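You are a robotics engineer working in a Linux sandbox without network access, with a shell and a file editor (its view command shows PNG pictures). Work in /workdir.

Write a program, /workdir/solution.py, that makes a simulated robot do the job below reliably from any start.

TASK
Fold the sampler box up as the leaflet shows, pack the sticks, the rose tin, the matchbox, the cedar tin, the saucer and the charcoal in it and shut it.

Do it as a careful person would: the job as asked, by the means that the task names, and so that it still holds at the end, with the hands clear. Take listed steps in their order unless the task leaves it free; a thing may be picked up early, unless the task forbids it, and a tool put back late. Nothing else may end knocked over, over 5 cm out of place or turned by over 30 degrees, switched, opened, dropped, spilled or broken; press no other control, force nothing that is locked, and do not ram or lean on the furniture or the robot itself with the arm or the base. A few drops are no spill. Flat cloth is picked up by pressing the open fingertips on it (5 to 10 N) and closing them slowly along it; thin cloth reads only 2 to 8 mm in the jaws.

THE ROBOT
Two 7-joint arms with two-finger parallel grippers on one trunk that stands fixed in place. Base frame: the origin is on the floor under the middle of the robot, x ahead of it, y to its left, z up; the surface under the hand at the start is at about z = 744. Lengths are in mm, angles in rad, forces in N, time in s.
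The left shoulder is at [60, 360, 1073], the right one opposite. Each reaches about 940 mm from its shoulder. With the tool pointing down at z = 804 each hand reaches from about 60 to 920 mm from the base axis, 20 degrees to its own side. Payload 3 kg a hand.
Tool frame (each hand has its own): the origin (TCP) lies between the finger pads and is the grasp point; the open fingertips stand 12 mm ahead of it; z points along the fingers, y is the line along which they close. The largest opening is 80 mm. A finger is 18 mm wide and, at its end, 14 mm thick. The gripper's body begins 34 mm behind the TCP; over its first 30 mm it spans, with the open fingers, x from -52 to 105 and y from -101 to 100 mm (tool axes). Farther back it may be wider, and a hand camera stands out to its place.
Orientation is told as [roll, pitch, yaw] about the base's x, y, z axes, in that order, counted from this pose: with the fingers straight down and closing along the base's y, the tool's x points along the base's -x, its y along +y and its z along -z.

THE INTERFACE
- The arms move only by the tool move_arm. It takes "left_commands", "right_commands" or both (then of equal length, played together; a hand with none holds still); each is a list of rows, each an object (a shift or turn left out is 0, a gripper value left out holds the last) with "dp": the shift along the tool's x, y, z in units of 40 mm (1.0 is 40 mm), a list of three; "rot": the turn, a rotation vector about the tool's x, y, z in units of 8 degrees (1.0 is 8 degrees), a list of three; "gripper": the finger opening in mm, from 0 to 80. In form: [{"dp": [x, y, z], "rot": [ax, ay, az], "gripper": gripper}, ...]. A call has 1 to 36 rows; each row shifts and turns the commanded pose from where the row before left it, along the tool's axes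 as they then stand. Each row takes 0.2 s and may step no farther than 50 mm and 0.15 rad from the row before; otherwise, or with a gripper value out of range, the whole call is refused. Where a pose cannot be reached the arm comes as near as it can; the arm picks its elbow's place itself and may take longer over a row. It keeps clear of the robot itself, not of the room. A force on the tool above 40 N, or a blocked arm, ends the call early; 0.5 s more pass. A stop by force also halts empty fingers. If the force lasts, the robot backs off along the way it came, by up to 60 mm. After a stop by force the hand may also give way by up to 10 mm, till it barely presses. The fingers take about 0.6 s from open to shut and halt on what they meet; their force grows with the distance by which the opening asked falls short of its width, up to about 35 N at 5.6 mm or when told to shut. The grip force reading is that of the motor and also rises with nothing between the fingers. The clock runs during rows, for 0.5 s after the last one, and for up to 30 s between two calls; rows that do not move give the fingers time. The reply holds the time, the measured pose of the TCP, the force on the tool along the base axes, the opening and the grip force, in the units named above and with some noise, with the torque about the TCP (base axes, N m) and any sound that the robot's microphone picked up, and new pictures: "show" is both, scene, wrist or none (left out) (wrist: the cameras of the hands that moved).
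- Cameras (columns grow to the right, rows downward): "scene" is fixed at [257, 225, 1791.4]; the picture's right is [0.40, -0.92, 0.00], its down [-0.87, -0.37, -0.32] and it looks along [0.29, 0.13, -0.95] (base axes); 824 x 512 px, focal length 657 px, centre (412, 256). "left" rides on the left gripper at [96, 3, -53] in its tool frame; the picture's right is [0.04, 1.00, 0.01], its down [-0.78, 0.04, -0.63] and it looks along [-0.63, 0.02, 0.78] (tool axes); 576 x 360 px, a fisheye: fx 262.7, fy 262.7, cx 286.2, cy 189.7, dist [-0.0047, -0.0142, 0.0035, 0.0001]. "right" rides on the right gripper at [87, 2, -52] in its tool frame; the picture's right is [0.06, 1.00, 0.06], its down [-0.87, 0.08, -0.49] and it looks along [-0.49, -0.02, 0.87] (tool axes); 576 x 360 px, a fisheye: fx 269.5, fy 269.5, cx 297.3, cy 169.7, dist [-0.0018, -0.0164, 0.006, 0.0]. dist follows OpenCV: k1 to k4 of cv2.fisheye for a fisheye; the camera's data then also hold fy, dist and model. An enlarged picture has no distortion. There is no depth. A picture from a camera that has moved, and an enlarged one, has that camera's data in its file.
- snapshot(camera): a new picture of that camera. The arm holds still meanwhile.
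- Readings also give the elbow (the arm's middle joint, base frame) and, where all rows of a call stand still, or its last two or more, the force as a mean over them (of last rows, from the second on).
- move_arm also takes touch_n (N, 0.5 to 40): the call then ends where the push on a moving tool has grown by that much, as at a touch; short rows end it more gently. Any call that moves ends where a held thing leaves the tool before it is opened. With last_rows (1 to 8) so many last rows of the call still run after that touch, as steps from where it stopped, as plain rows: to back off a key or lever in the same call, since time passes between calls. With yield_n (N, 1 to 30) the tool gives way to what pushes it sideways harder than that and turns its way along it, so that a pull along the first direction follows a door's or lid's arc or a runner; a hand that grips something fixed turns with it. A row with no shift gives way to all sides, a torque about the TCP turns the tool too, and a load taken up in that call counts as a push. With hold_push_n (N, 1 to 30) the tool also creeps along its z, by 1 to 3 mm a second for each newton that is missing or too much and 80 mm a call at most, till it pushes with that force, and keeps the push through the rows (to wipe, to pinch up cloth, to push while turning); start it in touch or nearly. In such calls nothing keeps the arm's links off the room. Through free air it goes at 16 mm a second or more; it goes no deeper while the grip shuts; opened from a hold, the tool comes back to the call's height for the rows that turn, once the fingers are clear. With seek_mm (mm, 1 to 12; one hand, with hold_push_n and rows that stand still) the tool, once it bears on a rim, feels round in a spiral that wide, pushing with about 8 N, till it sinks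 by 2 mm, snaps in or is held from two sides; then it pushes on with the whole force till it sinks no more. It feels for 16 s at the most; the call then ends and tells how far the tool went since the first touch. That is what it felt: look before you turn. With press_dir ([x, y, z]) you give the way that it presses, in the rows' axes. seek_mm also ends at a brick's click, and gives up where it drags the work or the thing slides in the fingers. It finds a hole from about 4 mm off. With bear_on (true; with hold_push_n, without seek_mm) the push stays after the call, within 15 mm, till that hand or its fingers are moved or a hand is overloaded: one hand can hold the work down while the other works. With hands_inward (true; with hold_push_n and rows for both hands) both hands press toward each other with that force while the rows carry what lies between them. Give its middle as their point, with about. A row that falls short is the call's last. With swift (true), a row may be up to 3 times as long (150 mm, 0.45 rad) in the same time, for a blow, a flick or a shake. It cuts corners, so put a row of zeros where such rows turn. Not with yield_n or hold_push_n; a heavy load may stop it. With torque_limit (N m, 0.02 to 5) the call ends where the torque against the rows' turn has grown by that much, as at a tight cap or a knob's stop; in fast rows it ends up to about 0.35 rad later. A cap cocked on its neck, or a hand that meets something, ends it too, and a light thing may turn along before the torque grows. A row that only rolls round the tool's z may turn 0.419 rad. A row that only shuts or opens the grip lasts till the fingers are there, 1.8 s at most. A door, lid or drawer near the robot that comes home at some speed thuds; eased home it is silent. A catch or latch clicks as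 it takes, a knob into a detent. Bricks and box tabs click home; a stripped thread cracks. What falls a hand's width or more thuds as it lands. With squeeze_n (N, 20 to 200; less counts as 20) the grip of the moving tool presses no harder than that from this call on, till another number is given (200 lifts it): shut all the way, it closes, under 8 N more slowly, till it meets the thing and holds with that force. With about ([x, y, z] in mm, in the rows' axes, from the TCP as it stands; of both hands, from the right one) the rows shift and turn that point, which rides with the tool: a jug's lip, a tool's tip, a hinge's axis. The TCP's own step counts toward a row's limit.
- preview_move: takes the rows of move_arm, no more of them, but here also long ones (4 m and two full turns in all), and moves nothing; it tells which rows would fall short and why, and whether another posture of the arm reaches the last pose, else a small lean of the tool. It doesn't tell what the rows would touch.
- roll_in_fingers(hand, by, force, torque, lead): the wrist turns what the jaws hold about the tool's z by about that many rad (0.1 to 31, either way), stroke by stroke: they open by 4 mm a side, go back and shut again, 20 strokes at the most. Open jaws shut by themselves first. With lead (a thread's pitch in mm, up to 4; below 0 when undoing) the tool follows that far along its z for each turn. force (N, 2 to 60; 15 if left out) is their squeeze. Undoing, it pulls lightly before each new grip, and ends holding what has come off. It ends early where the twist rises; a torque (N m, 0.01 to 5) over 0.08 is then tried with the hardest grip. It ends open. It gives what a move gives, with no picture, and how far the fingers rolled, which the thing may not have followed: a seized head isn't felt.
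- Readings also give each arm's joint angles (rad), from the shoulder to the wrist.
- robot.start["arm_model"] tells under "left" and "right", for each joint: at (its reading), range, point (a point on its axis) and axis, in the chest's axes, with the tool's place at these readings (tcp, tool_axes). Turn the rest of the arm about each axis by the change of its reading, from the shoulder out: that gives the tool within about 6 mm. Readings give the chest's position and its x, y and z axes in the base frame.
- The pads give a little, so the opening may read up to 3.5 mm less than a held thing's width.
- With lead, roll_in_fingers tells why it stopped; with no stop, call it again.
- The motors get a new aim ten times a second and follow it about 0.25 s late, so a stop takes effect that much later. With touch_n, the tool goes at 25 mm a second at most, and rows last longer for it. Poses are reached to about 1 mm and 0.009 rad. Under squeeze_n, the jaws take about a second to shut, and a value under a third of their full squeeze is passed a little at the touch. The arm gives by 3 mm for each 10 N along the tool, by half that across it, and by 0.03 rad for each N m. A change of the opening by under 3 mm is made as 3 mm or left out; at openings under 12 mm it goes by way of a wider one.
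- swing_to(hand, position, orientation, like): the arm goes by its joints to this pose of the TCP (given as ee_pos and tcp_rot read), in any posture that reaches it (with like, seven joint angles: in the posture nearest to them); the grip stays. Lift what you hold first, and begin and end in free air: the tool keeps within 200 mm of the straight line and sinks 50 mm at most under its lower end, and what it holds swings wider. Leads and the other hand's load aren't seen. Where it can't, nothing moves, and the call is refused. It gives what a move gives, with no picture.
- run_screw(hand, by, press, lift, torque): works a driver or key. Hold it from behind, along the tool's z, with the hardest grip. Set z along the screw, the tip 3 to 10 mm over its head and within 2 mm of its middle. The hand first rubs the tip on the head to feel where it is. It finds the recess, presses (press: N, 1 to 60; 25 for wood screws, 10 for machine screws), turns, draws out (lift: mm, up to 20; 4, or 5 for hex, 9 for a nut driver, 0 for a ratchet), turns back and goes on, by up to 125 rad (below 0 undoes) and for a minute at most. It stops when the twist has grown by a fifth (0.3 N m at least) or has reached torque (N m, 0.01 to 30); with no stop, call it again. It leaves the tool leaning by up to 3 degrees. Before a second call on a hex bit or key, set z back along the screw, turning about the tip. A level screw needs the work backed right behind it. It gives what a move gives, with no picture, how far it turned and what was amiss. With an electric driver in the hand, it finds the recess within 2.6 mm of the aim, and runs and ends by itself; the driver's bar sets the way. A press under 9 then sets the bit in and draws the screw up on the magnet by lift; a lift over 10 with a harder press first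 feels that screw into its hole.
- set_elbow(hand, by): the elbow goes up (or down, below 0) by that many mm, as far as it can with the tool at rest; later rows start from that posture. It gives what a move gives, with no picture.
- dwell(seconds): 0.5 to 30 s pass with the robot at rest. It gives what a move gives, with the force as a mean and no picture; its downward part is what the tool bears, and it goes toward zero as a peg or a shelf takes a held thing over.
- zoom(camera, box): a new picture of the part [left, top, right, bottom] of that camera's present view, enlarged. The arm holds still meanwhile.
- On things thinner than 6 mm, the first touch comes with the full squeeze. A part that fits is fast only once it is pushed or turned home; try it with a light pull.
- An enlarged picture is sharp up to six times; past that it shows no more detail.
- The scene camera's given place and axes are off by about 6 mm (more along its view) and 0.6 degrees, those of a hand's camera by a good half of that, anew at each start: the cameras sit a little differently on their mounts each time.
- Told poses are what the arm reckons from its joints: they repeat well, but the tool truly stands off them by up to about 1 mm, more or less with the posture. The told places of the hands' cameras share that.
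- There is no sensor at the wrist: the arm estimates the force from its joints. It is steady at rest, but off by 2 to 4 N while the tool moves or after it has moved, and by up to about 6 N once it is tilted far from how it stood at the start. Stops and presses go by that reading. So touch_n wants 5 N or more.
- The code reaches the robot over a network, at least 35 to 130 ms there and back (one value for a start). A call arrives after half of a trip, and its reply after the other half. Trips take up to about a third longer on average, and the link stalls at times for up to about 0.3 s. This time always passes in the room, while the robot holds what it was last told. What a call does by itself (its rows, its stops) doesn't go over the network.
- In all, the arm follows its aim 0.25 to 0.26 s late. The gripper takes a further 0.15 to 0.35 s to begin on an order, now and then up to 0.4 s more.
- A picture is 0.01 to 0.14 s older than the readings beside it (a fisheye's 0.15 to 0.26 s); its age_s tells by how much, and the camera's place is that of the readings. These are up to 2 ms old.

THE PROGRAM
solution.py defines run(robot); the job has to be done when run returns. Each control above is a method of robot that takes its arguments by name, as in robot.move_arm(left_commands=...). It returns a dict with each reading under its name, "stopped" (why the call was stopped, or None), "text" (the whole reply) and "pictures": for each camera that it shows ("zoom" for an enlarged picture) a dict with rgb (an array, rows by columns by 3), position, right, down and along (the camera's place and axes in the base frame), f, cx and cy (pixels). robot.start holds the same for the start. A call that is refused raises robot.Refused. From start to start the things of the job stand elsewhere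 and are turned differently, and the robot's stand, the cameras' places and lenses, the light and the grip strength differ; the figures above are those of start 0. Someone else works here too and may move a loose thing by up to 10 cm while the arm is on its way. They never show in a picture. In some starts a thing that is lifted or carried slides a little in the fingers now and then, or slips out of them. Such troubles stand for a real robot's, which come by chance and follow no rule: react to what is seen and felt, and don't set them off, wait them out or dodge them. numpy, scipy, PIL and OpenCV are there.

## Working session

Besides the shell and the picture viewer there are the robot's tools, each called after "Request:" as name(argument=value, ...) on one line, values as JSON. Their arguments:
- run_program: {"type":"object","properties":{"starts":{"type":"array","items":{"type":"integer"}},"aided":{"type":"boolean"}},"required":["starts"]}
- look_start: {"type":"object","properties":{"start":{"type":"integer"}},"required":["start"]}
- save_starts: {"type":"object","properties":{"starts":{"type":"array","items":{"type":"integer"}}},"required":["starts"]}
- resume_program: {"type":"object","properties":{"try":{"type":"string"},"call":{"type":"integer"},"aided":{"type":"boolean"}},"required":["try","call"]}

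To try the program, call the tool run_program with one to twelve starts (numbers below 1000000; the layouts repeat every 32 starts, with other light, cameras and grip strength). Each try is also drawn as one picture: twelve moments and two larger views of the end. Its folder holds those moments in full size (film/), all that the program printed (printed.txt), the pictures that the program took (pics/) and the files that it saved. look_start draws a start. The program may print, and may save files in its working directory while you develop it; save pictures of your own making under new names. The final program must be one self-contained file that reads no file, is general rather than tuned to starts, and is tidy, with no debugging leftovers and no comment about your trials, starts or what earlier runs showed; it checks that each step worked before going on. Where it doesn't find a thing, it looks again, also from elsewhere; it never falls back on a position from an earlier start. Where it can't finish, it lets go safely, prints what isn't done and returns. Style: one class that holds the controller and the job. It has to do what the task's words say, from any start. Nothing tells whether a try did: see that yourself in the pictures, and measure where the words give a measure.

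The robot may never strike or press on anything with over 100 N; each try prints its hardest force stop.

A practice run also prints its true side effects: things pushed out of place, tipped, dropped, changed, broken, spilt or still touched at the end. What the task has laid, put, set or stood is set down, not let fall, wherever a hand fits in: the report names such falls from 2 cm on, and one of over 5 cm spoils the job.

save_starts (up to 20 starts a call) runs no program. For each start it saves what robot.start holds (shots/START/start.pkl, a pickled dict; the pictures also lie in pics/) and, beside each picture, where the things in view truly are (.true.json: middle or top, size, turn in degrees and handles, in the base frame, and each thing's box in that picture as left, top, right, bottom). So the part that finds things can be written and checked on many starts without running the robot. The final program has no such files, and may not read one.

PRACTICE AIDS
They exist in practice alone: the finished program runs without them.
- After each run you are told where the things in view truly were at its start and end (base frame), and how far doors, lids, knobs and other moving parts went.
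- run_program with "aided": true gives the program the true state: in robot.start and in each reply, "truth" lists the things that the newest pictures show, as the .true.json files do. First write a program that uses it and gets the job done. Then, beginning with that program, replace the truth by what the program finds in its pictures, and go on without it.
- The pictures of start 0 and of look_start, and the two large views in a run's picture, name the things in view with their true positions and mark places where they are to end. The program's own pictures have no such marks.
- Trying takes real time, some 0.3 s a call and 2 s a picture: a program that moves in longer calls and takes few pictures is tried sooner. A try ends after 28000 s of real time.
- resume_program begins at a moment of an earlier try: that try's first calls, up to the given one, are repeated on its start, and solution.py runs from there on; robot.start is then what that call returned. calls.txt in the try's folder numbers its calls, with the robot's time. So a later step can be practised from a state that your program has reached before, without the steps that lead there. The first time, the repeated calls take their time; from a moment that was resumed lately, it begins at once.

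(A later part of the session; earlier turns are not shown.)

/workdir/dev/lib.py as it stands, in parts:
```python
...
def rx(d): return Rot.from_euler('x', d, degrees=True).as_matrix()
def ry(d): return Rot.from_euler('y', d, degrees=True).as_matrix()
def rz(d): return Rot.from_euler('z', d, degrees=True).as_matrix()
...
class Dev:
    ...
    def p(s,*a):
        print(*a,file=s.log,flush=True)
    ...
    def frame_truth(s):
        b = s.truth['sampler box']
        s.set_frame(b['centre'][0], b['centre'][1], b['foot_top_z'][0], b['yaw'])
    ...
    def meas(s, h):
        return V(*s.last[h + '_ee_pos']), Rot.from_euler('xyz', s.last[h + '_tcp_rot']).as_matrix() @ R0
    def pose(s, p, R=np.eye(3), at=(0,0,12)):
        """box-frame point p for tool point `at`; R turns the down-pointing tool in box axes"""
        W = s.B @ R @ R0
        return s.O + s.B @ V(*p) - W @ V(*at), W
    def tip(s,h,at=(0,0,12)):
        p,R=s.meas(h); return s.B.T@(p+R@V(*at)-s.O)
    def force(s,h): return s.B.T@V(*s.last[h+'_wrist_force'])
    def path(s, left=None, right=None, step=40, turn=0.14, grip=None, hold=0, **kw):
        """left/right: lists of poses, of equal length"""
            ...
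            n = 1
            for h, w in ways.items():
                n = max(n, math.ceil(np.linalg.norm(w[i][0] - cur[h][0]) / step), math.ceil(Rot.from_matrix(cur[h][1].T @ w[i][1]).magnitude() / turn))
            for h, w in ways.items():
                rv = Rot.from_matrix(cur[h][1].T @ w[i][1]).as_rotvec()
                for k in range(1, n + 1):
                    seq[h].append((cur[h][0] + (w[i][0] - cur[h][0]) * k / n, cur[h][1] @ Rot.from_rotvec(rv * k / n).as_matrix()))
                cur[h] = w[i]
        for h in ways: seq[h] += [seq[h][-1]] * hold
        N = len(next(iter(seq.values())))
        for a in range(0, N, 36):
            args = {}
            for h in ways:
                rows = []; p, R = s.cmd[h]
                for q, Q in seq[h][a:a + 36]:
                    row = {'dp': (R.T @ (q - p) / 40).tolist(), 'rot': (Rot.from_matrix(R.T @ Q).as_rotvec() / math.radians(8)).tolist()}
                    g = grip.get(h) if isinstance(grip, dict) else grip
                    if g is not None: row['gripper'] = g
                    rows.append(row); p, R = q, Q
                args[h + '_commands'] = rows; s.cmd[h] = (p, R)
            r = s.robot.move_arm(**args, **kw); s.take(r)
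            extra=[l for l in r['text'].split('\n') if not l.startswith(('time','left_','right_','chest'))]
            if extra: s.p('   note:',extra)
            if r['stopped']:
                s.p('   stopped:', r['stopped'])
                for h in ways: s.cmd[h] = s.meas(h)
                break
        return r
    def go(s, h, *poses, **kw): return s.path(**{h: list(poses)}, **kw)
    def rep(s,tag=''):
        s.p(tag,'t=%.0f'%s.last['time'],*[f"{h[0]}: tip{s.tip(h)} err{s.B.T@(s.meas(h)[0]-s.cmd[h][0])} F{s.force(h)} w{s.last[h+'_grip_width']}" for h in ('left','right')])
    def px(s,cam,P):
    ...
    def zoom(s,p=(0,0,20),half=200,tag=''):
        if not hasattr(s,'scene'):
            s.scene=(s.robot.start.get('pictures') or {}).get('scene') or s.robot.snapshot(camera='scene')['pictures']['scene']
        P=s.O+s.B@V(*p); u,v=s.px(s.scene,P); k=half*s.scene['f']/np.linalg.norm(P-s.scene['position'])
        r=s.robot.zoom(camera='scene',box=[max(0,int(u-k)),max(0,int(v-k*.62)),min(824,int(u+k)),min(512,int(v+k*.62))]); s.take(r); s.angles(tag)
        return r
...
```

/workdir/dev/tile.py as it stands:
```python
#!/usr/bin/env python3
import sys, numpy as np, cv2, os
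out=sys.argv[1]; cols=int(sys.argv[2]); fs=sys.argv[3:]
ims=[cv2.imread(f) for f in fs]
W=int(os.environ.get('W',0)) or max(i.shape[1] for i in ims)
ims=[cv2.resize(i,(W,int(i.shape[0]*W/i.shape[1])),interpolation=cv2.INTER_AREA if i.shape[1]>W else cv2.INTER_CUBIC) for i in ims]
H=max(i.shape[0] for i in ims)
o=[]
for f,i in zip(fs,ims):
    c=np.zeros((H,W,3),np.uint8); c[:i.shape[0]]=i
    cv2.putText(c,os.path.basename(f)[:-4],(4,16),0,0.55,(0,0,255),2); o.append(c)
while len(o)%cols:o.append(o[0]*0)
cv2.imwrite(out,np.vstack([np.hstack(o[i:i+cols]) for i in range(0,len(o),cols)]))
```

```bash
cd /workdir && D=$(ls -d runs/* | tail -1); cat $D/pics/002_zoom.json; grep -o '"sampler box lid flap": {[^}]*}' $D/log.txt; grep -o '"box leaflet": {[^}]*}' $D/log.txt; dev/tile.py out/a.png 2 $D/pics/0{09,10,12,13,16,17}_zoom.png
cat > dev/ortho.py <<'E'
import json,sys,numpy as np,cv2
def load(f):
    c=json.load(open(f[:-4]+'.json')); c={k:(np.array(v) if isinstance(v,list) else v) for k,v in c.items()}; c['rgb']=cv2.imread(f)[:,:,::-1].copy(); return c
def project(c,P):
    d=P-c['position']; x=d@c['right']; y=d@c['down']; z=d@c['along']
    if c.get('model')=='fisheye':
        r=np.hypot(x,y); th=np.arctan2(r,z); k=c['dist']; td=th*(1+k[0]*th**2+k[1]*th**4+k[2]*th**6+k[3]*th**8); s=td/np.maximum(r,1e-9)
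        return c['cx']+c['f']*x*s, c['cy']+c.get('fy',c['f'])*y*s
    return c['cx']+c['f']*x/z, c['cy']+c.get('fy',c['f'])*y/z
def ortho(c,O,yaw,z,xr,yr,res):
    a=np.radians(yaw); B=np.array([[np.cos(a),-np.sin(a),0],[np.sin(a),np.cos(a),0],[0,0,1]])
    ys=np.arange(yr[1],yr[0],-1/res); xs=np.arange(xr[1],xr[0],-1/res)
    Y,X=np.meshgrid(ys,xs); P=np.stack([X,Y,X*0+z],-1)@B.T+O
    u,v=project(c,P); return cv2.remap(c['rgb'],u.astype('f4'),v.astype('f4'),cv2.INTER_CUBIC)
def grid(im,xr,yr,res,st=20):
    for y in range(-600,600,st):
        if yr[0]<y<yr[1]:
            u=int((yr[1]-y)*res); cv2.putText(im,str(y),(u-10,10),0,0.35,(255,255,0),1)
            for x in range(-600,600,st):
                if xr[0]<x<xr[1]: cv2.circle(im,(u,int((xr[1]-x)*res)),1,(255,0,0),-1)
    for x in range(-600,600,st):
        if xr[0]<x<xr[1]: cv2.putText(im,str(x),(0,int((xr[1]-x)*res)+3),0,0.35,(255,255,0),1)
    return im
E
python3 - <<E
import sys; sys.path.insert(0,'dev')
from ortho import *
xr=(-150,150);yr=(-210,360)
o=[grid(ortho(load('$D/pics/'+f),np.array([628,-4,743.]),7,3,xr,yr,3),xr,yr,3) for f in ['002_zoom.png','004_zoom.png','007_zoom.png']]
im=o[1].copy(); im[:,:int((360-215)*3)]=o[2][:,:int((360-215)*3)]; im[:,int((360-30)*3):]=o[0][:,int((360-30)*3):]
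cv2.imwrite('out/b.png',im[:,:,::-1])
E
```

```text
{"position": [604.3, -34.2, 1043.1], "right": [-0.1728, 0.9844, 0.034], "down": [0.9805, 0.1686, 0.1007], "along": [0.0933, 0.0507, -0.9944], "f": 360.3, "cx": 298.8, "cy": 313.4, "age_s": 0.222}"sampler box lid flap": {"name": "sampler box lid flap", "centre": [590.0, 313.0, 745.0], "handles": [[589.0, 325.0, 745.0]], "moves": "turns", "axis": [0.99, 0.12, 0.0], "pivot": [593.0, 293.0, 745.0], "now": 0.0, "shut_open": [90.0, 0.0]}
"box leaflet": {"name": "box leaflet", "centre": [887.0, 71.0, 876.0], "size": [420.0, 193.0, 265.0], "yaw": -83.0, "tilt": 0, "foot_top_z": [743.0, 1009.0]}
```

View /workdir/out/b.png

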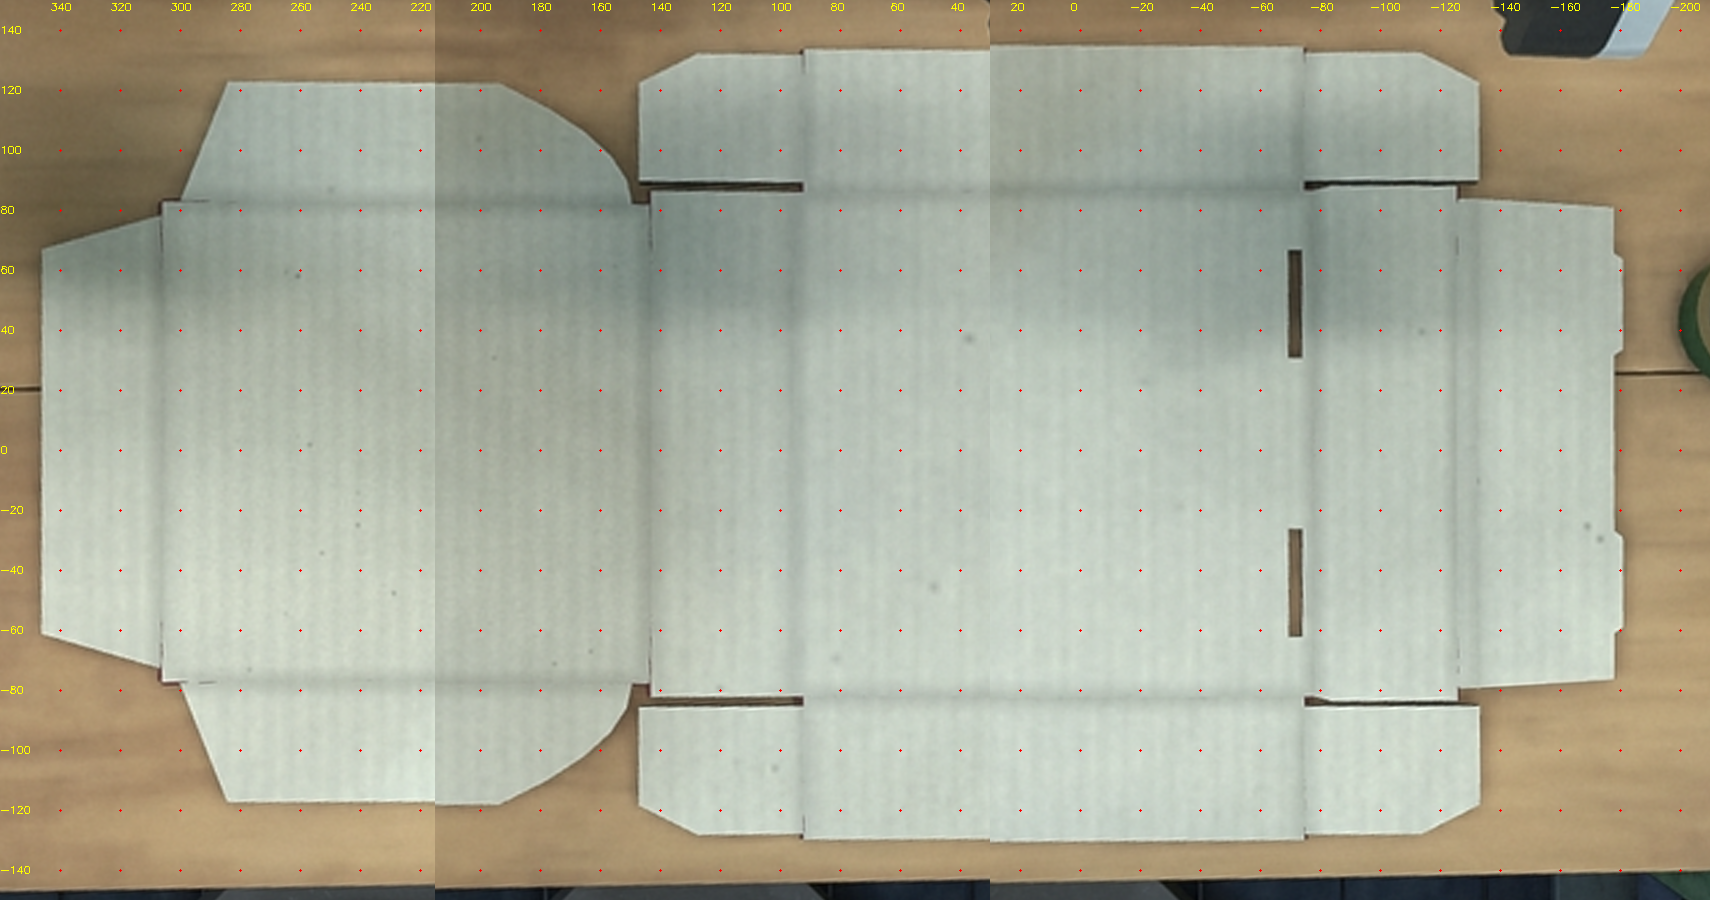

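View /workdir/out/a.png

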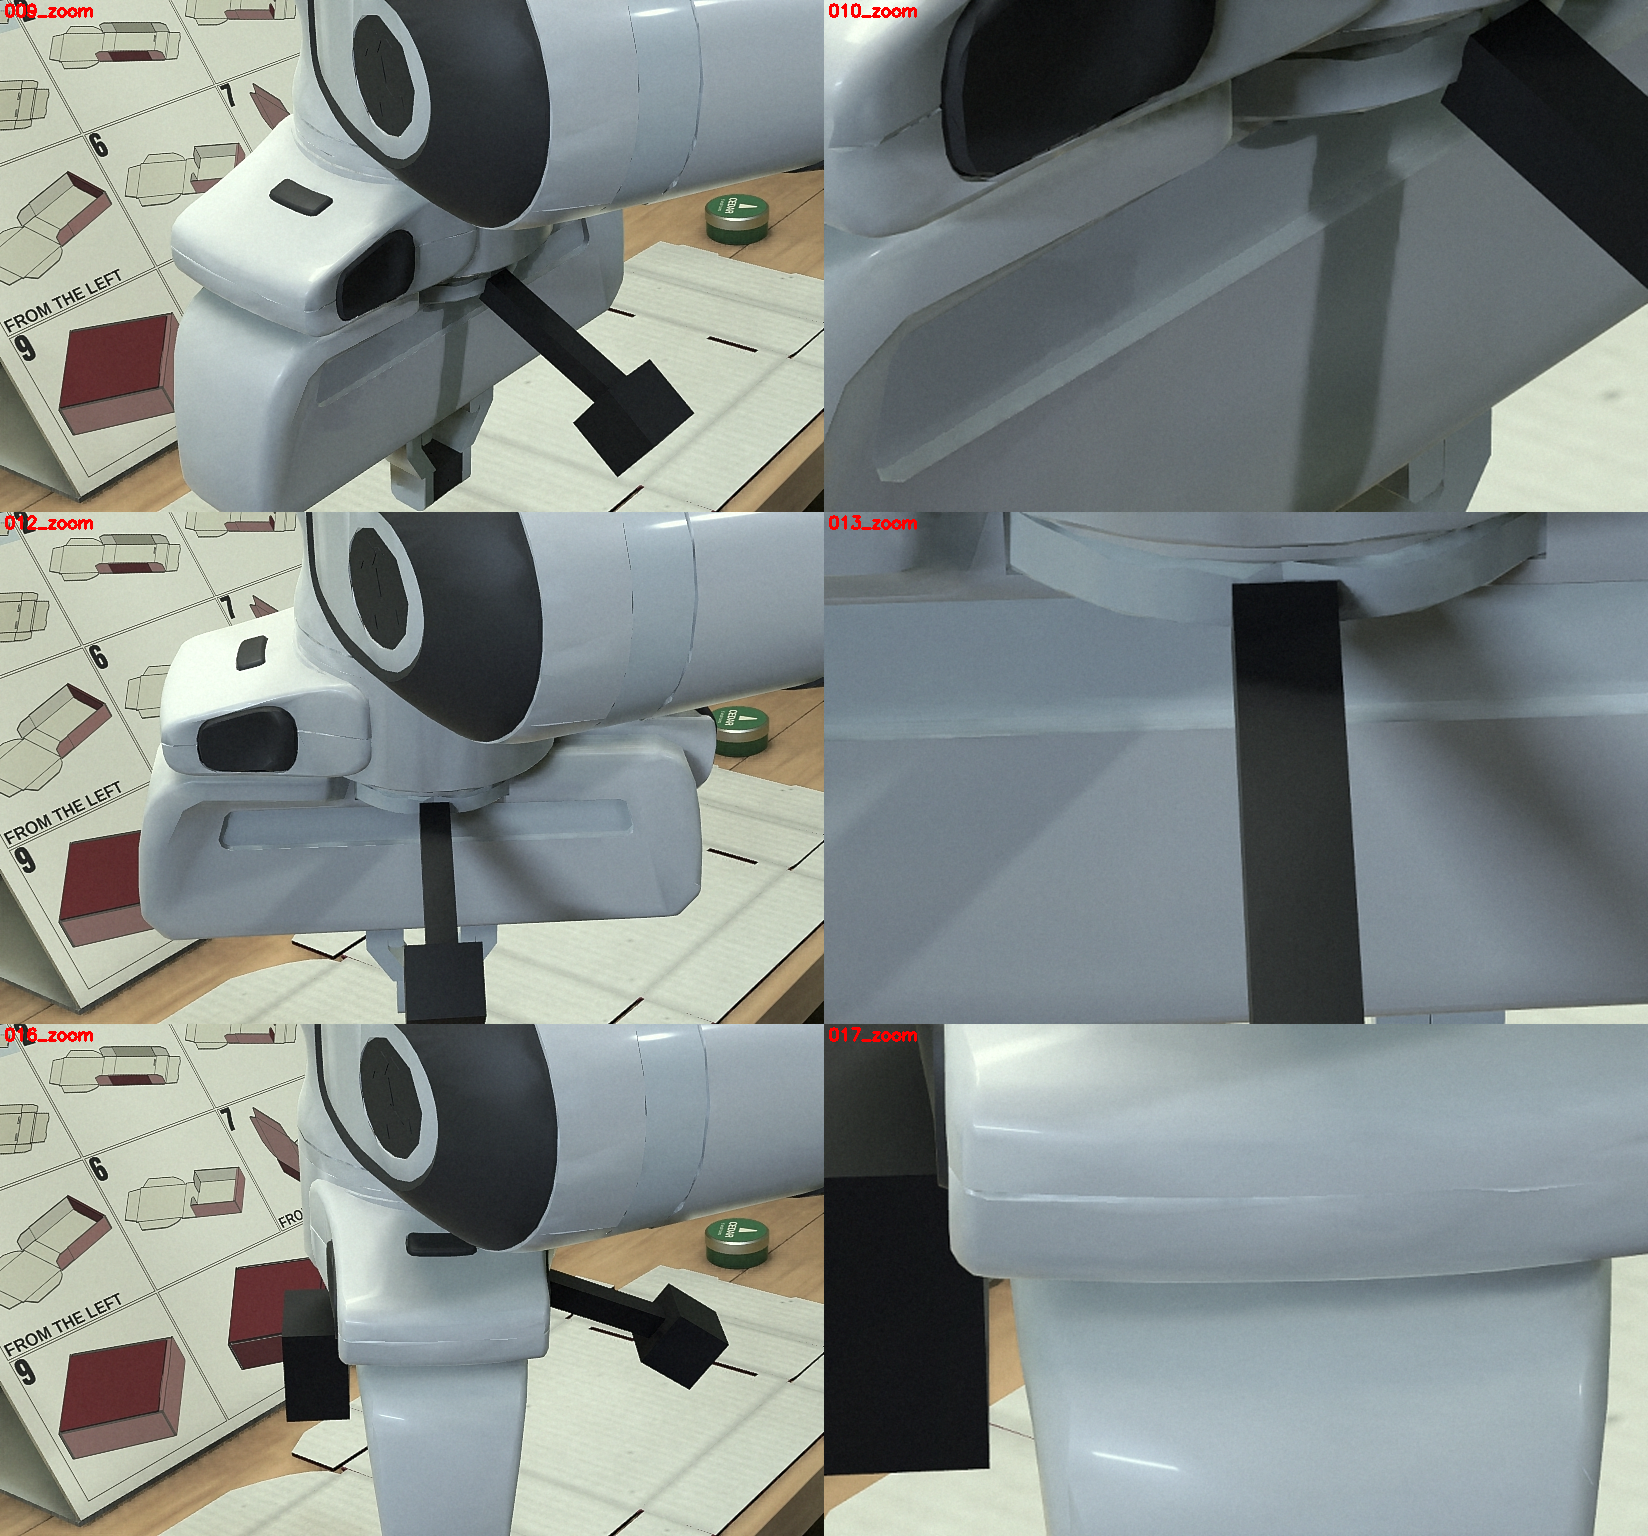

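```bash
cd /workdir && python3 - <<'E'
s=open('dev/lib.py').read()
s=s.replace("""'left_','right_','chest'))]""","""'left_','right_','chest','left joints','right joints'))]""")
s=s.replace("""            if r['stopped']:""","""            for h in ways:
                if h+' hand out of reach' in r['text']: s.cmd[h]=s.meas(h)
            if r['stopped']:""")
open('dev/lib.py','w').write(s)
E
cat > dev/e2.py <<'E'
def run(robot):
    d=Dev(robot); d.frame_truth()
    RR=rx(12)@rz(90); RL=ry(-3)@rz(-90)
    d.path(left=[d.pose((-100,70,100),RL)],right=[d.pose((0,-70,100),RR)],grip={'right':0,'left':80}); d.rep()
    d.go('right',d.pose((0,-70,12),RR)); d.rep()
    for z in (6,4,2,0):
        d.go('right',d.pose((0,-70,z),RR),hold=2); d.rep('hold %d'%z)
    at=(0,-40,12)
    d.p('finger at',d.tip('left',at))
    d.go('left',d.pose((-143,60,10),RL,at)); d.rep()
    for z in (3,1,0,-1,-2,0.8):
        d.go('left',d.pose((-143,60,z),RL,at),hold=2); d.rep('z %d'%z); d.p(d.tip('left',at))
    d.zoom((-130,60,10),50)
    for x in (-137,-135,-134,-133):
        d.go('left',d.pose((x,60,0.8),RL,at),hold=2); d.rep('x %d'%x); d.p(d.tip('left',at))
    def arc(a,r,dz=-0.7): return d.pose((-86.5-r*math.cos(math.radians(a)),60,1.5+dz+r*math.sin(math.radians(a))),RL,at)
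    d.go('left',*[arc(a,46.5-a/15) for a in range(3,31,3)]); d.rep('30')
    d.zoom((-110,60,10),80)
    d.go('left',*[arc(a,40) for a in range(35,61,5)]); d.rep('60')
    d.zoom((-110,60,10),120)
    d.go('left',*[arc(a,35) for a in range(65,91,5)]); d.rep('90')
    d.zoom((-110,60,10),120)
    d.go('left',d.pose((-140,60,40),RL,at),d.pose((-140,60,100),RL,at),step=10); d.rep('off')
    d.zoom((-50,0,10),200)
    robot.dwell(seconds=20)
    d.zoom((-50,0,10),200)
E
cat > dev/show <<'E'
#!/bin/bash
# show [cols] : log of last run, tile its pictures
cd /workdir; D=$(ls -d runs/* | tail -1); echo $D; cut -c1-${CUT:-220} $D/log.txt | tail -${N:-80}; tail -5 $D/printed.txt | cut -c1-300
F=$(ls $D/pics/*.png | grep -v /000_ | tail -${P:-12}); [ -n "$F" ] && W=${W:-620} dev/tile.py out/a.png ${1:-3} $F
E
chmod +x dev/show; dev/mk dev/e2.py
```

```text
(no output)
```

Request:
run_program(starts=[19], aided=true)

```text
start 19: the program ran to its end; ended at 52 s after 28 calls; force stops 0; side effects: sampler is still touched; picture: runs/006_start19/film.png
truly, at the start (base frame, mm): sampler box middle [532.0, -71.0, 739.0], turned -15.0 degrees; sticks middle [502.0, -563.0, 748.0], turned -30.0 degrees; sampler box inside top [532.0, -69.0, 741.0], turned -15.0 degrees; rose tin middle [621.0, -540.0, 749.0], turned 9.0 degrees; matchbox middle [433.0, -312.0, 746.0], turned 71.0 degrees; cedar tin middle [674.0, -407.0, 749.0], turned 176.0 degrees; saucer middle [564.0, -416.0, 746.0], turned -179.0 degrees; charcoal middle [598.0, -337.0, 748.0], turned -97.0 degrees; sampler box left side middle [424.0, -41.0, 739.0], turned to 0.0 degrees (shut 90.0, open 0.0); sampler box left back ear middle [454.0, 65.0, 739.0], turned to 0.0 degrees (shut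 90.0, open 0.0); sampler box back wall middle [561.0, 37.0, 739.0], turned to -0.0 degrees (shut 90.0, open 0.0); sampler box left front ear middle [395.0, -150.0, 739.0], turned to -0.0 degrees (shut 90.0, open 0.0); sampler box front wall middle [502.0, -178.0, 739.0], turned to -0.0 degrees (shut 90.0, open 0.0); sampler box right side middle [639.0, -100.0, 739.0], turned to 0.0 degrees (shut 90.0, open 0.0); sampler box right back ear middle [668.0, 7.0, 739.0], turned to 0.0 degrees (shut 90.0, open 0.0); sampler box wall top middle [495.0, -205.0, 739.0], turned to -0.0 degrees (shut 90.0, open 0.0)
truly, at the end (base frame, mm): sampler box middle [533.0, -71.0, 739.0], turned -16.0 degrees; sticks middle [502.0, -563.0, 748.0], turned -30.0 degrees; sampler box inside top [534.0, -69.0, 741.0], turned -16.0 degrees; rose tin middle [621.0, -540.0, 749.0], turned 9.0 degrees; matchbox middle [433.0, -312.0, 746.0], turned 71.0 degrees; cedar tin middle [674.0, -407.0, 749.0], turned 176.0 degrees; saucer middle [564.0, -416.0, 746.0], turned -179.0 degrees; charcoal middle [598.0, -337.0, 748.0], turned -97.0 degrees; sampler box front wall middle [503.0, -178.0, 739.0], turned to 0.0 degrees (shut 90.0, open 0.0); sampler box wall top middle [495.0, -205.0, 739.0], turned to -0.0 degrees (shut 90.0, open 0.0); sampler box inner wall middle [488.0, -231.0, 739.0], turned to -0.0 degrees (shut 90.0, open 0.0); sampler box left front ear middle [396.0, -149.0, 740.0], turned to 0.0 degrees (shut 90.0, open 0.0); sampler box right front ear middle [610.0, -209.0, 739.0], turned to 0.0 degrees (shut 90.0, open 0.0); sampler box left back ear middle [456.0, 66.0, 740.0], turned to -0.0 degrees (shut 90.0, open 0.0); sampler box left side middle [426.0, -41.0, 740.0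], turned to 1.4 degrees (shut 90.0, open 0.0); sampler box right side middle [640.0, -101.0, 739.0], turned to 0.0 degrees (shut 90.0, open 0.0)
truly, parts that move: sampler box left side turns from 90 (shut) to 0 (open) degrees: 0 at the start, 0 to 1.4 on the way, 1.4 at the end; sampler box left back ear turns from 90 (shut) to 0 (open) degrees: 0 at the start, 0 to 0 on the way, -0 at the end; sampler box back wall turns from 90 (shut) to 0 (open) degrees: -0 at the start, -0 to -0 on the way, -0 at the end; sampler box left front ear turns from 90 (shut) to 0 (open) degrees: -0 at the start, -0 to -0 on the way, 0 at the end; sampler box front wall turns from 90 (shut) to 0 (open) degrees: -0 at the start, -0 to -0 on the way, 0 at the end; sampler box right side turns from 90 (shut) to 0 (open) degrees: 0 at the start, 0 to 0 on the way, 0 at the end; sampler box right back ear turns from 90 (shut) to 0 (open) degrees: 0 at the start, 0 to 0 on the way, 0 at the end; sampler box wall top turns from 90 (shut) to 0 (open) degrees: -0 at the start, -0 to -0 on the way, -0 at the end
```

```bash
cd /workdir && dev/show
```

```text
runs/006_start19
 t=3 l: tip[-99.8  69.2 100.7] err[ 0.2 -0.7  0.7] F[-0.5 -0.6 -0.6] w79.9 r: tip[ -1.1 -70.2  99.9] err[-1.1 -0.2 -0.1] F[1.9 1.1 0.3] w0.0
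 t=5 l: tip[-100.1   69.1  100.3] err[-0.1 -0.8  0.3] F[ 0.6  0.3 -0.6] w79.9 r: tip[ -0.5 -69.9  12.1] err[-0.5  0.1  0.1] F[ 1.7  3.4 -0.2] w0.0
hold 6 t=6 l: tip[-100.    69.2  100.3] err[-0.  -0.8  0.3] F[ 0.7  0.2 -0.6] w79.9 r: tip[ -0.6 -69.7   6. ] err[-0.6  0.3 -0. ] F[2.4 3.5 0.9] w0.0
hold 4 t=7 l: tip[-100.    69.2  100.3] err[-0.  -0.8  0.3] F[ 0.6  0.4 -0.3] w79.9 r: tip[ -0.4 -70.    4.8] err[-0.5  0.   0.8] F[3.  3.3 3.2] w0.0
hold 2 t=8 l: tip[-100.1   69.1  100.4] err[-0.1 -0.8  0.4] F[ 0.5  0.3 -0.5] w79.9 r: tip[ -0.4 -70.    4.7] err[-0.5  0.   2.7] F[1.3 2.3 9.4] w0.0
hold 0 t=9 l: tip[-100.2   69.1  100.4] err[-0.2 -0.8  0.4] F[ 0.6  0.5 -0.5] w79.9 r: tip[ -0.4 -70.    4.6] err[-0.5  0.   4.6] F[ 0.   1.5 14.4] w0.0
finger at [-140.1   69.    98.2]
 t=10 l: tip[-103.1   59.4   12.2] err[-0.  -0.5  0.1] F[0.1 0.4 0.1] w79.9 r: tip[ -0.4 -70.    4.6] err[-0.5  0.   4.6] F[-0.6  1.7 14.9] w0.0
z 3 t=12 l: tip[-103.6   59.7    5.4] err[-0.5 -0.2  0.3] F[-0.2 -0.7 -0.4] w79.9 r: tip[ -0.4 -70.    4.6] err[-0.5  0.   4.6] F[ 0.1  1.5 14.3] w0.0
[-143.5   59.7    3.3]
z 1 t=13 l: tip[-103.9   59.9    3.4] err[-0.9 -0.1  0.3] F[ 1.2 -1.1 -1. ] w79.9 r: tip[ -0.3 -70.    4.6] err[-0.4  0.   4.6] F[ 0.   1.5 14.2] w0.0
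[-143.9   59.8    1.3]
z 0 t=14 l: tip[-103.3   59.2    2.8] err[-0.2 -0.8  0.7] F[ 1.2 -1.2  0.4] w79.9 r: tip[ -0.3 -70.    4.6] err[-0.4  0.   4.6] F[ 0.1  1.4 14.4] w0.0
[-143.2   59.1    0.8]
z -1 t=15 l: tip[-103.2   59.3    2.6] err[-0.1 -0.6  1.5] F[-0.2 -2.7  1.7] w79.9 r: tip[ -0.3 -70.    4.6] err[-0.4  0.   4.6] F[ 0.2  1.5 14.2] w0.0
[-143.2   59.2    0.7]
z -2 t=16 l: tip[-103.2   59.2    2.5] err[-0.1 -0.7  2.4] F[ 1.  -1.2  3.9] w79.9 r: tip[ -0.4 -69.9   4.6] err[-0.4  0.1  4.6] F[ 0.4  1.7 14. ] w0.0
[-143.2   59.1    0.7]
z 0 t=18 l: tip[-103.5   59.3    2.8] err[-0.4 -0.7 -0.1] F[ 1.1 -0.6 -0.6] w79.9 r: tip[ -0.4 -69.9   4.6] err[-0.4  0.1  4.6] F[ 0.   1.4 14.5] w0.0
[-143.4   59.3    0.7]
   >>  BW=-0 FW=0 IW=-0 LBE=-0 LFE=0 LS=0 RFE=0 WT=-0 box[0. 0. 1.] yaw-15.0 tilt0
x -137 t=19 l: tip[-97.3  59.9   2.9] err[-0.3 -0.1  0. ] F[-1.5 -0.6 -1.7] w79.9 r: tip[ -0.4 -69.9   4.6] err[-0.4  0.1  4.6] F[ 0.2  1.6 14. ] w0.0
[-137.3   59.8    0.8]
x -135 t=20 l: tip[-95.6  59.8   3.2] err[-0.6 -0.2  0.3] F[-1.3 -0.8 -2.3] w79.9 r: tip[ -0.3 -69.9   4.6] err[-0.3  0.2  4.6] F[ 0.3  1.6 14.1] w0.0
[-135.6   59.7    1.1]
x -134 t=21 l: tip[-94.6  59.9   3.4] err[-0.6 -0.1  0.5] F[-3.7  0.3 -2.4] w79.9 r: tip[ -0.  -69.8   4.6] err[-0.1  0.2  4.6] F[ 1.   1.8 13.9] w0.0
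[-134.6   59.8    1.4]
x -133 t=22 l: tip[-94.   60.3   3.2] err[-1.   0.4  0.3] F[-4.4  1.4 -1.9] w79.9 r: tip[  0.3 -69.6   4.5] err[0.3 0.4 4.5] F[ 0.6  1.5 12.9] w0.0
[-134.    60.4    1.2]
30 t=25 l: tip[-85.4  59.9  25.2] err[-0.3 -0.   0.1] F[ 0.   0.  -2.1] w79.9 r: tip[  0.4 -69.6   4.5] err[0.4 0.4 4.5] F[ 0.8  1.5 13.1] w0.0
   >>  BW=-0 FW=0 IW=-0 LBE=0 LFE=0 LS=1 RFE=0 WT=-0 box[1.  0.3 1. ] yaw-16.0 tilt0
60 t=27 l: tip[-66.2  59.4  37.8] err[ 0.3 -0.6  0.3] F[ 0.2 -0.3 -2. ] w79.9 r: tip[  0.4 -69.6   4.5] err[0.4 0.4 4.5] F[ 0.8  1.8 12.9] w0.0
   >>  BW=-0 FW=0 IW=-0 LBE=0 LFE=0 LS=1 RFE=0 WT=-0 box[1.  0.3 1. ] yaw-16.0 tilt0
90 t=29 l: tip[-47.1  60.   38.4] err[-0.6 -0.   0.5] F[-0.4  0.3 -1.4] w79.9 r: tip[  0.4 -69.6   4.5] err[0.4 0.4 4.5] F[ 0.8  1.7 12.9] w0.0
   >>  BW=-0 FW=0 IW=-0 LBE=0 LFE=0 LS=1 RFE=0 WT=-0 box[1.  0.3 1. ] yaw-16.0 tilt0
off t=32 l: tip[-101.2   59.6  102.2] err[-1.1 -0.4  0.1] F[ 0.2 -0.  -1.6] w79.9 r: tip[  0.4 -69.6   4.5] err[0.4 0.4 4.5] F[ 1.2  1.5 12.5] w0.0
   >>  FW=0 IW=-0 LBE=0 LFE=0 LS=1 RFE=0 RS=0 WT=-0 box[1.  0.3 1. ] yaw-16.0 tilt0
   >>  FW=0 IW=-0 LBE=-0 LFE=0 LS=1 RFE=0 RS=0 WT=-0 box[1.  0.3 1. ] yaw-16.0 tilt0
```

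View /workdir/out/a.png

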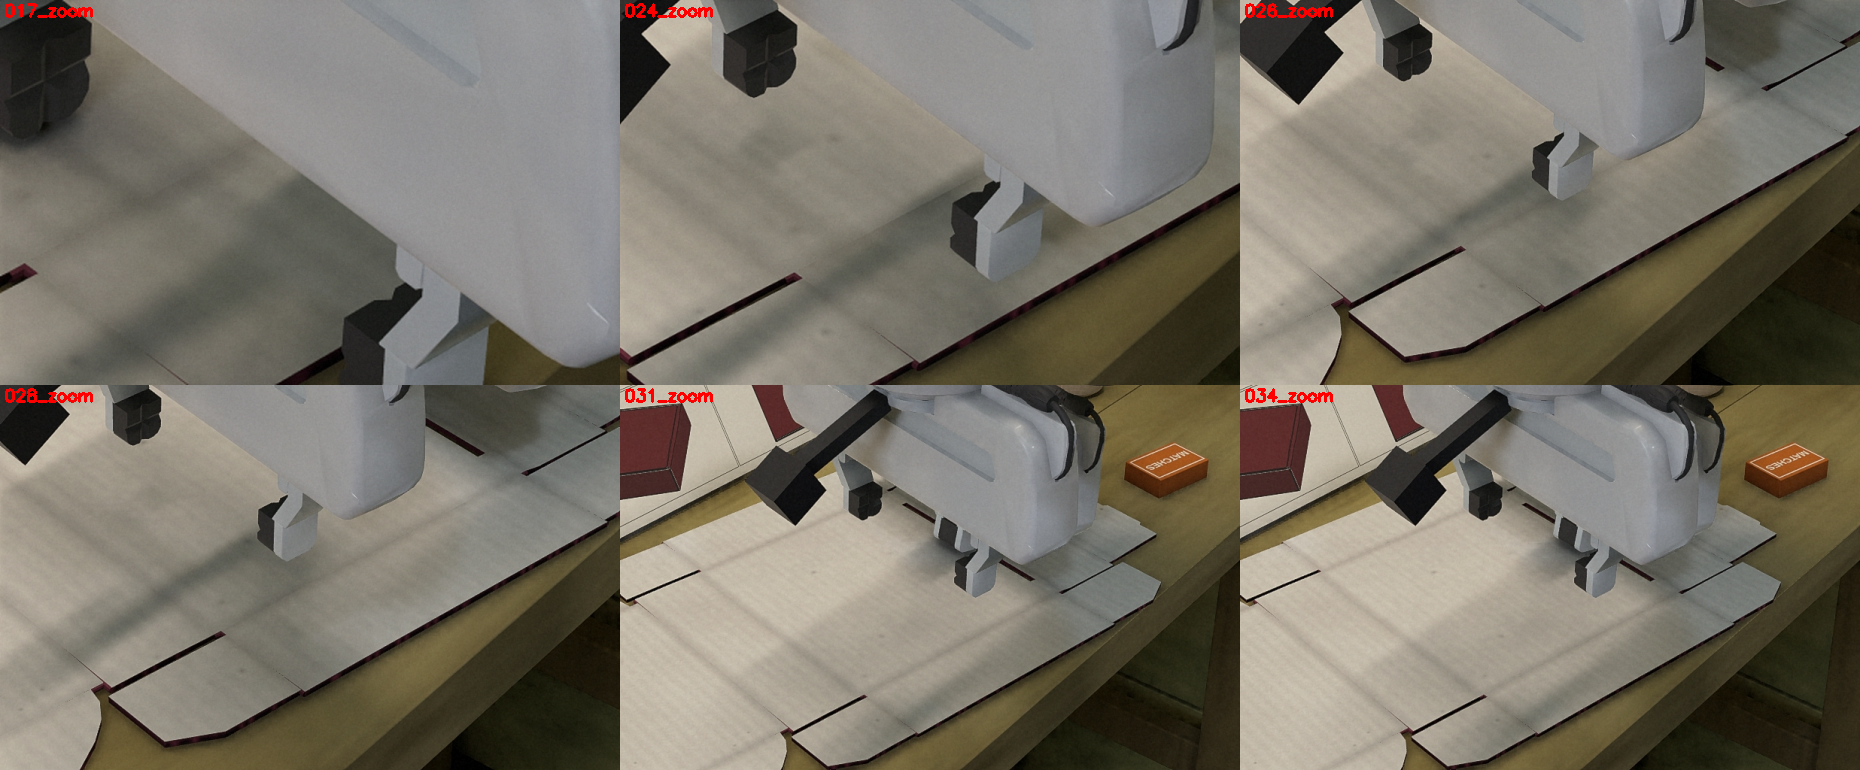

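```bash
cd /workdir && python3 - <<'E'
s=open('dev/lib.py').read()
s=s.replace('''    def rep(s,tag=''):
        s.p(tag,'t=%.0f'%s.last['time'],*[f"{h[0]}: tip{s.tip(h)} err{s.B.T@(s.meas(h)[0]-s.cmd[h][0])} F{s.force(h)} w{s.last[h+'_grip_width']}" for h in ('left','right')])''','''    def rep(s,tag='',hs='lr',at=(0,0,12)):
        f=lambda v:'['+' '.join('%.1f'%x for x in v)+']'
        s.p(tag,*[f"{h[0]}:{f(s.tip(h,at))} e{f(s.B.T@(s.meas(h)[0]-s.cmd[h][0]))} F{f(s.force(h))} w{s.last[h+'_grip_width']}" for h in ('left','right') if h[0] in hs])''')
open('dev/lib.py','w').write(s)
E
cat > dev/e2.py <<'E'
def run(robot):
    d=Dev(robot); d.frame_truth()
    RR=rx(15)@rz(90); RL=rx(-5)@ry(-2.5)@rz(-90)
    d.path(left=[d.pose((-100,70,100),RL)],right=[d.pose((20,-60,100),RR)],grip={'right':80,'left':80})
    d.go('right',d.pose((20,-60,12),RR))
    d.go('right',d.pose((20,-60,-3),RR),step=4,hold=2); d.rep('hold')
    at=(0,-40,12); Y=40
    d.go('left',d.pose((-143,Y,10),RL,at),d.pose((-143,Y,1),RL,at))
    d.go('left',d.pose((-133,Y,1.5),RL,at),step=2,hold=2); d.rep('x',at=at)
    def arc(a,r,dz=0): return d.pose((-86.5-r*math.cos(math.radians(a)),Y,1.5+dz+r*math.sin(math.radians(a))),RL,at)
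    for a0 in (0,10,20):
        d.go('left',*[arc(a,46.5-a/15) for a in range(a0+2,a0+11,2)],hold=2); d.rep(a0+10,at=at)
    d.zoom((-110,Y,10),100)
    d.go('left',*[arc(a,40) for a in range(35,61,5)],hold=2); d.rep('60',at=at)
    d.zoom((-110,Y,10),120)
    d.go('left',*[arc(a,35) for a in range(65,91,5)],hold=2); d.rep('90',at=at)
    d.zoom((-110,Y,10),120)
    d.go('left',d.pose((-145,Y,45),RL,at),d.pose((-145,Y,100),RL,at),step=10); d.rep('off',at=at)
    d.zoom((-50,0,10),200)
    robot.dwell(seconds=20)
    d.zoom((-50,0,10),200)
E
dev/mk dev/e2.py
```

```text
(no output)
```

Request:
run_program(starts=[19], aided=true)

```text
start 19: the program ran to its end; ended at 44 s after 17 calls; force stops 0; side effects: sampler is still touched; picture: runs/007_start19/film.png
truly, at the start (base frame, mm): sampler box middle [532.0, -71.0, 739.0], turned -15.0 degrees; sticks middle [502.0, -563.0, 748.0], turned -30.0 degrees; sampler box inside top [532.0, -69.0, 741.0], turned -15.0 degrees; rose tin middle [621.0, -540.0, 749.0], turned 9.0 degrees; matchbox middle [433.0, -312.0, 746.0], turned 71.0 degrees; cedar tin middle [674.0, -407.0, 749.0], turned 176.0 degrees; saucer middle [564.0, -416.0, 746.0], turned -179.0 degrees; charcoal middle [598.0, -337.0, 748.0], turned -97.0 degrees; sampler box left side middle [424.0, -41.0, 739.0], turned to 0.0 degrees (shut 90.0, open 0.0); sampler box left back ear middle [454.0, 65.0, 739.0], turned to 0.0 degrees (shut 90.0, open 0.0); sampler box back wall middle [561.0, 37.0, 739.0], turned to -0.0 degrees (shut 90.0, open 0.0); sampler box left front ear middle [395.0, -150.0, 739.0], turned to -0.0 degrees (shut 90.0, open 0.0); sampler box front wall middle [502.0, -178.0, 739.0], turned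 to -0.0 degrees (shut 90.0, open 0.0); sampler box right side middle [639.0, -100.0, 739.0], turned to 0.0 degrees (shut 90.0, open 0.0); sampler box right back ear middle [668.0, 7.0, 739.0], turned to 0.0 degrees (shut 90.0, open 0.0); sampler box wall top middle [495.0, -205.0, 739.0], turned to -0.0 degrees (shut 90.0, open 0.0)
truly, at the end (base frame, mm): sampler box middle [533.0, -71.0, 739.0], turned -15.0 degrees; sticks middle [502.0, -563.0, 748.0], turned -30.0 degrees; sampler box inside top [534.0, -69.0, 741.0], turned -15.0 degrees; rose tin middle [621.0, -540.0, 749.0], turned 9.0 degrees; matchbox middle [433.0, -312.0, 746.0], turned 71.0 degrees; cedar tin middle [674.0, -407.0, 749.0], turned 176.0 degrees; saucer middle [564.0, -416.0, 746.0], turned -179.0 degrees; charcoal middle [598.0, -337.0, 748.0], turned -97.0 degrees; sampler box front wall middle [504.0, -178.0, 739.0], turned to 0.0 degrees (shut 90.0, open 0.0); sampler box wall top middle [496.0, -205.0, 739.0], turned to -0.0 degrees (shut 90.0, open 0.0); sampler box right front ear middle [610.0, -209.0, 739.0], turned to 0.0 degrees (shut 90.0, open 0.0); sampler box inner wall middle [489.0, -231.0, 739.0], turned to -0.0 degrees (shut 90.0, open 0.0); sampler box right side middle [640.0, -100.0, 739.0], turned to 0.0 degrees (shut 90.0, open 0.0); sampler box left side middle [426.0, -41.0, 740.0], turned to 0.7 degrees (shut 90.0, open 0.0); sampler box left back ear middle [456.0, 66.0, 740.0], turned to 0.0 degrees (shut 90.0, open 0.0); sampler box left front ear middle [396.0, -150.0, 740.0], turned to 0.0 degrees (shut 90.0, open 0.0)
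truly, parts that move: sampler box left side turns from 90 (shut) to 0 (open) degrees: 0 at the start, 0 to 0.7 on the way, 0.7 at the end; sampler box left back ear turns from 90 (shut) to 0 (open) degrees: 0 at the start, 0 to 0 on the way, 0 at the end; sampler box back wall turns from 90 (shut) to 0 (open) degrees: -0 at the start, -0 to -0 on the way, -0 at the end; sampler box left front ear turns from 90 (shut) to 0 (open) degrees: -0 at the start, -0 to -0 on the way, 0 at the end; sampler box front wall turns from 90 (shut) to 0 (open) degrees: -0 at the start, -0 to -0 on the way, 0 at the end; sampler box right side turns from 90 (shut) to 0 (open) degrees: 0 at the start, 0 to 0 on the way, 0 at the end; sampler box right back ear turns from 90 (shut) to 0 (open) degrees: 0 at the start, 0 to 0 on the way, 0 at the end; sampler box wall top turns from 90 (shut) to 0 (open) degrees: -0 at the start, -0 to -0 on the way, -0 at the end
```

```bash
cd /workdir && W=500 dev/show
```

```text
runs/007_start19
hold l:[-100.8 69.8 100.6] e[-0.8 -0.2 0.6] F[0.2 -0.8 -0.5] w79.9 r:[20.1 -60.4 4.8] e[0.1 -0.4 7.8] F[-1.7 -1.7 20.6] w79.9
x l:[-134.0 40.1 1.5] e[-0.9 0.1 -0.1] F[-4.1 1.0 -1.1] w79.9 r:[60.7 -60.7 4.8] e[0.7 -0.5 7.8] F[-0.2 -1.2 19.0] w79.9
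10 l:[-131.6 40.1 10.1] e[0.1 0.2 0.7] F[-0.9 -1.7 -1.9] w79.9 r:[60.8 -60.6 4.8] e[0.7 -0.4 7.8] F[-0.3 -1.0 19.1] w79.9
20 l:[-129.2 40.4 17.0] e[-0.2 0.4 0.1] F[-1.2 -0.6 -3.0] w79.9 r:[60.8 -60.6 4.8] e[0.7 -0.4 7.8] F[-0.2 -1.1 19.0] w79.9
30 l:[-125.5 40.6 23.6] e[-0.5 0.7 -0.1] F[0.1 -1.1 -2.2] w79.9 r:[60.8 -60.6 4.8] e[0.7 -0.4 7.8] F[-0.0 -1.0 19.0] w79.9
   >>  BW=0 FW=0 IW=-0 LBE=0 LS=1 RFE=0 RS=0 WT=-0 box[1.  0.3 1. ] yaw-16.0 tilt0
60 l:[-106.9 40.2 36.3] e[-0.4 0.3 0.2] F[-1.3 0.6 -1.5] w79.9 r:[60.9 -60.6 4.8] e[0.8 -0.4 7.8] F[0.0 -0.8 18.9] w79.9
   >>  BW=-0 FW=0 IW=-0 LBE=0 LS=1 RFE=0 RS=0 WT=-0 box[1.  0.3 1. ] yaw-16.0 tilt0
90 l:[-87.2 40.1 36.8] e[-0.7 0.2 0.3] F[-1.9 -1.0 -1.1] w79.9 r:[60.9 -60.6 4.8] e[0.8 -0.4 7.8] F[0.2 -0.8 18.9] w79.9
   >>  BW=-0 FW=0 IW=-0 LBE=0 LS=1 RFE=0 RS=0 WT=-0 box[1.  0.3 1. ] yaw-16.0 tilt0
off l:[-145.6 41.0 100.0] e[-0.6 1.1 0.0] F[-1.1 0.0 -2.2] w79.9 r:[60.9 -60.6 4.8] e[0.8 -0.4 7.8] F[0.5 -0.2 18.5] w79.9
   >>  FW=0 IW=-0 LBE=0 LFE=0 LS=1 RFE=0 RS=0 WT=-0 box[1.  0.3 1. ] yaw-15.0 tilt0
   >>  FW=0 IW=-0 LBE=0 LFE=0 LS=1 RFE=0 RS=0 WT=-0 box[1.  0.3 1. ] yaw-15.0 tilt0
```

View /workdir/out/a.png

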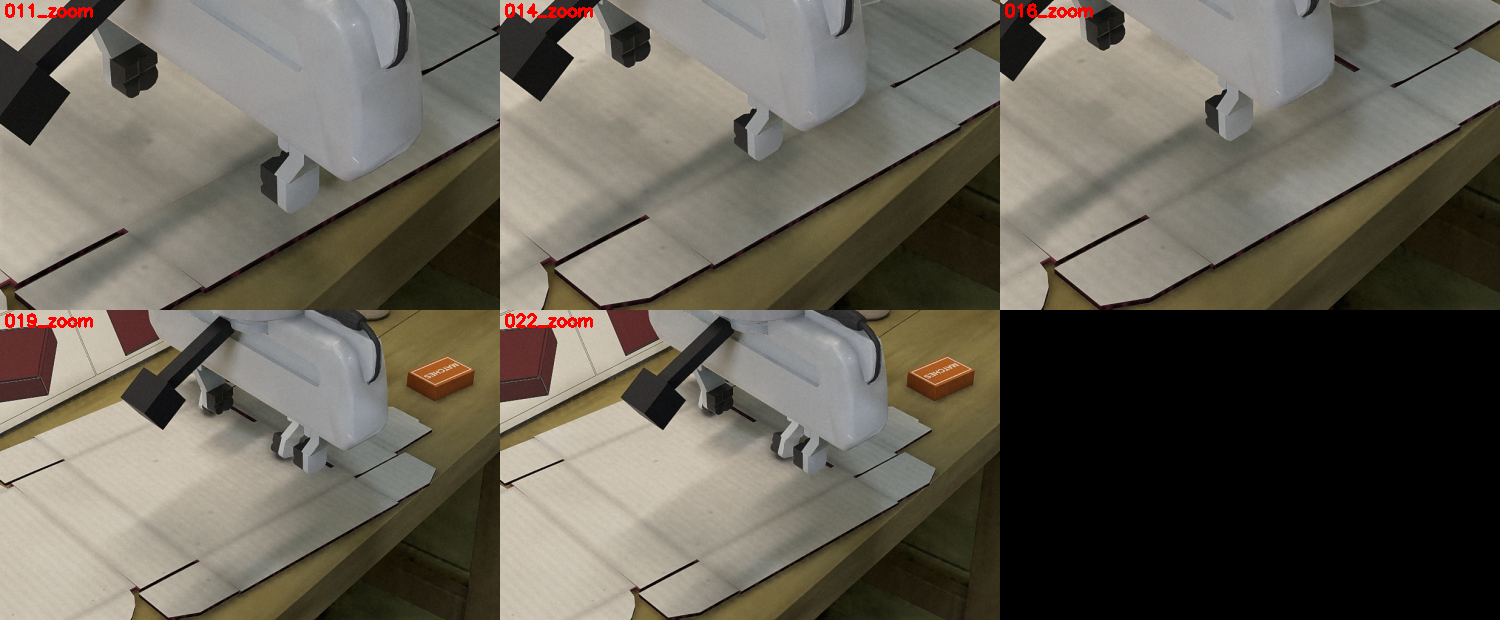

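```bash
cd /workdir && cat > dev/e2.py <<'E'
def run(robot):
    d=Dev(robot); d.frame_truth()
    RR=rx(20)@rz(90); RL=ry(-2.5)@rz(-90)
    d.path(left=[d.pose((-100,70,100),RL)],right=[d.pose((20,-60,100),RR)],grip={'right':80,'left':80})
    d.go('right',d.pose((20,-60,12),RR))
    d.go('right',d.pose((20,-60,-6),RR),step=4,hold=2); d.rep('hold')
    at=(0,-40,12); Y=30
    def arc(a,r,dz=-1): return d.pose((-86.5-r*math.cos(math.radians(a)),Y,1.5+dz+r*math.sin(math.radians(a))),RL,at)
    for over in (4,6,8,10):
        d.go('left',d.pose((-143,Y,20),RL,at),d.pose((-143,Y,5),RL,at),d.pose((-143,Y,0),RL,at))
        d.go('left',d.pose((-135.5+over,Y,0.3),RL,at),step=3,hold=2); d.rep('over %d'%over,at=at)
        d.go('left',*[arc(a,49-over) for a in (2,4,6)],hold=2); d.rep(6,at=at)
        d.go('left',*[arc(a,49-over) for a in (9,12,15,18)],hold=2); d.rep(18,at=at)
        d.zoom((-110,Y,10),100)
        if d.truth['sampler box left side']['now']>10: break
    d.go('left',*[arc(a,43) for a in range(20,46,5)],hold=2); d.rep('45',at=at)
    d.zoom((-110,Y,10),120)
    d.go('left',*[arc(a,35) for a in range(50,91,5)],hold=2); d.rep('90',at=at)
    d.zoom((-110,Y,10),120)
    d.go('left',d.pose((-145,Y,45),RL,at),d.pose((-145,Y,100),RL,at),step=10); d.rep('off',at=at)
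    d.zoom((-50,0,10),200)
    robot.dwell(seconds=20)
    d.zoom((-50,0,10),200)
E
dev/mk dev/e2.py
```

```text
(no output)
```

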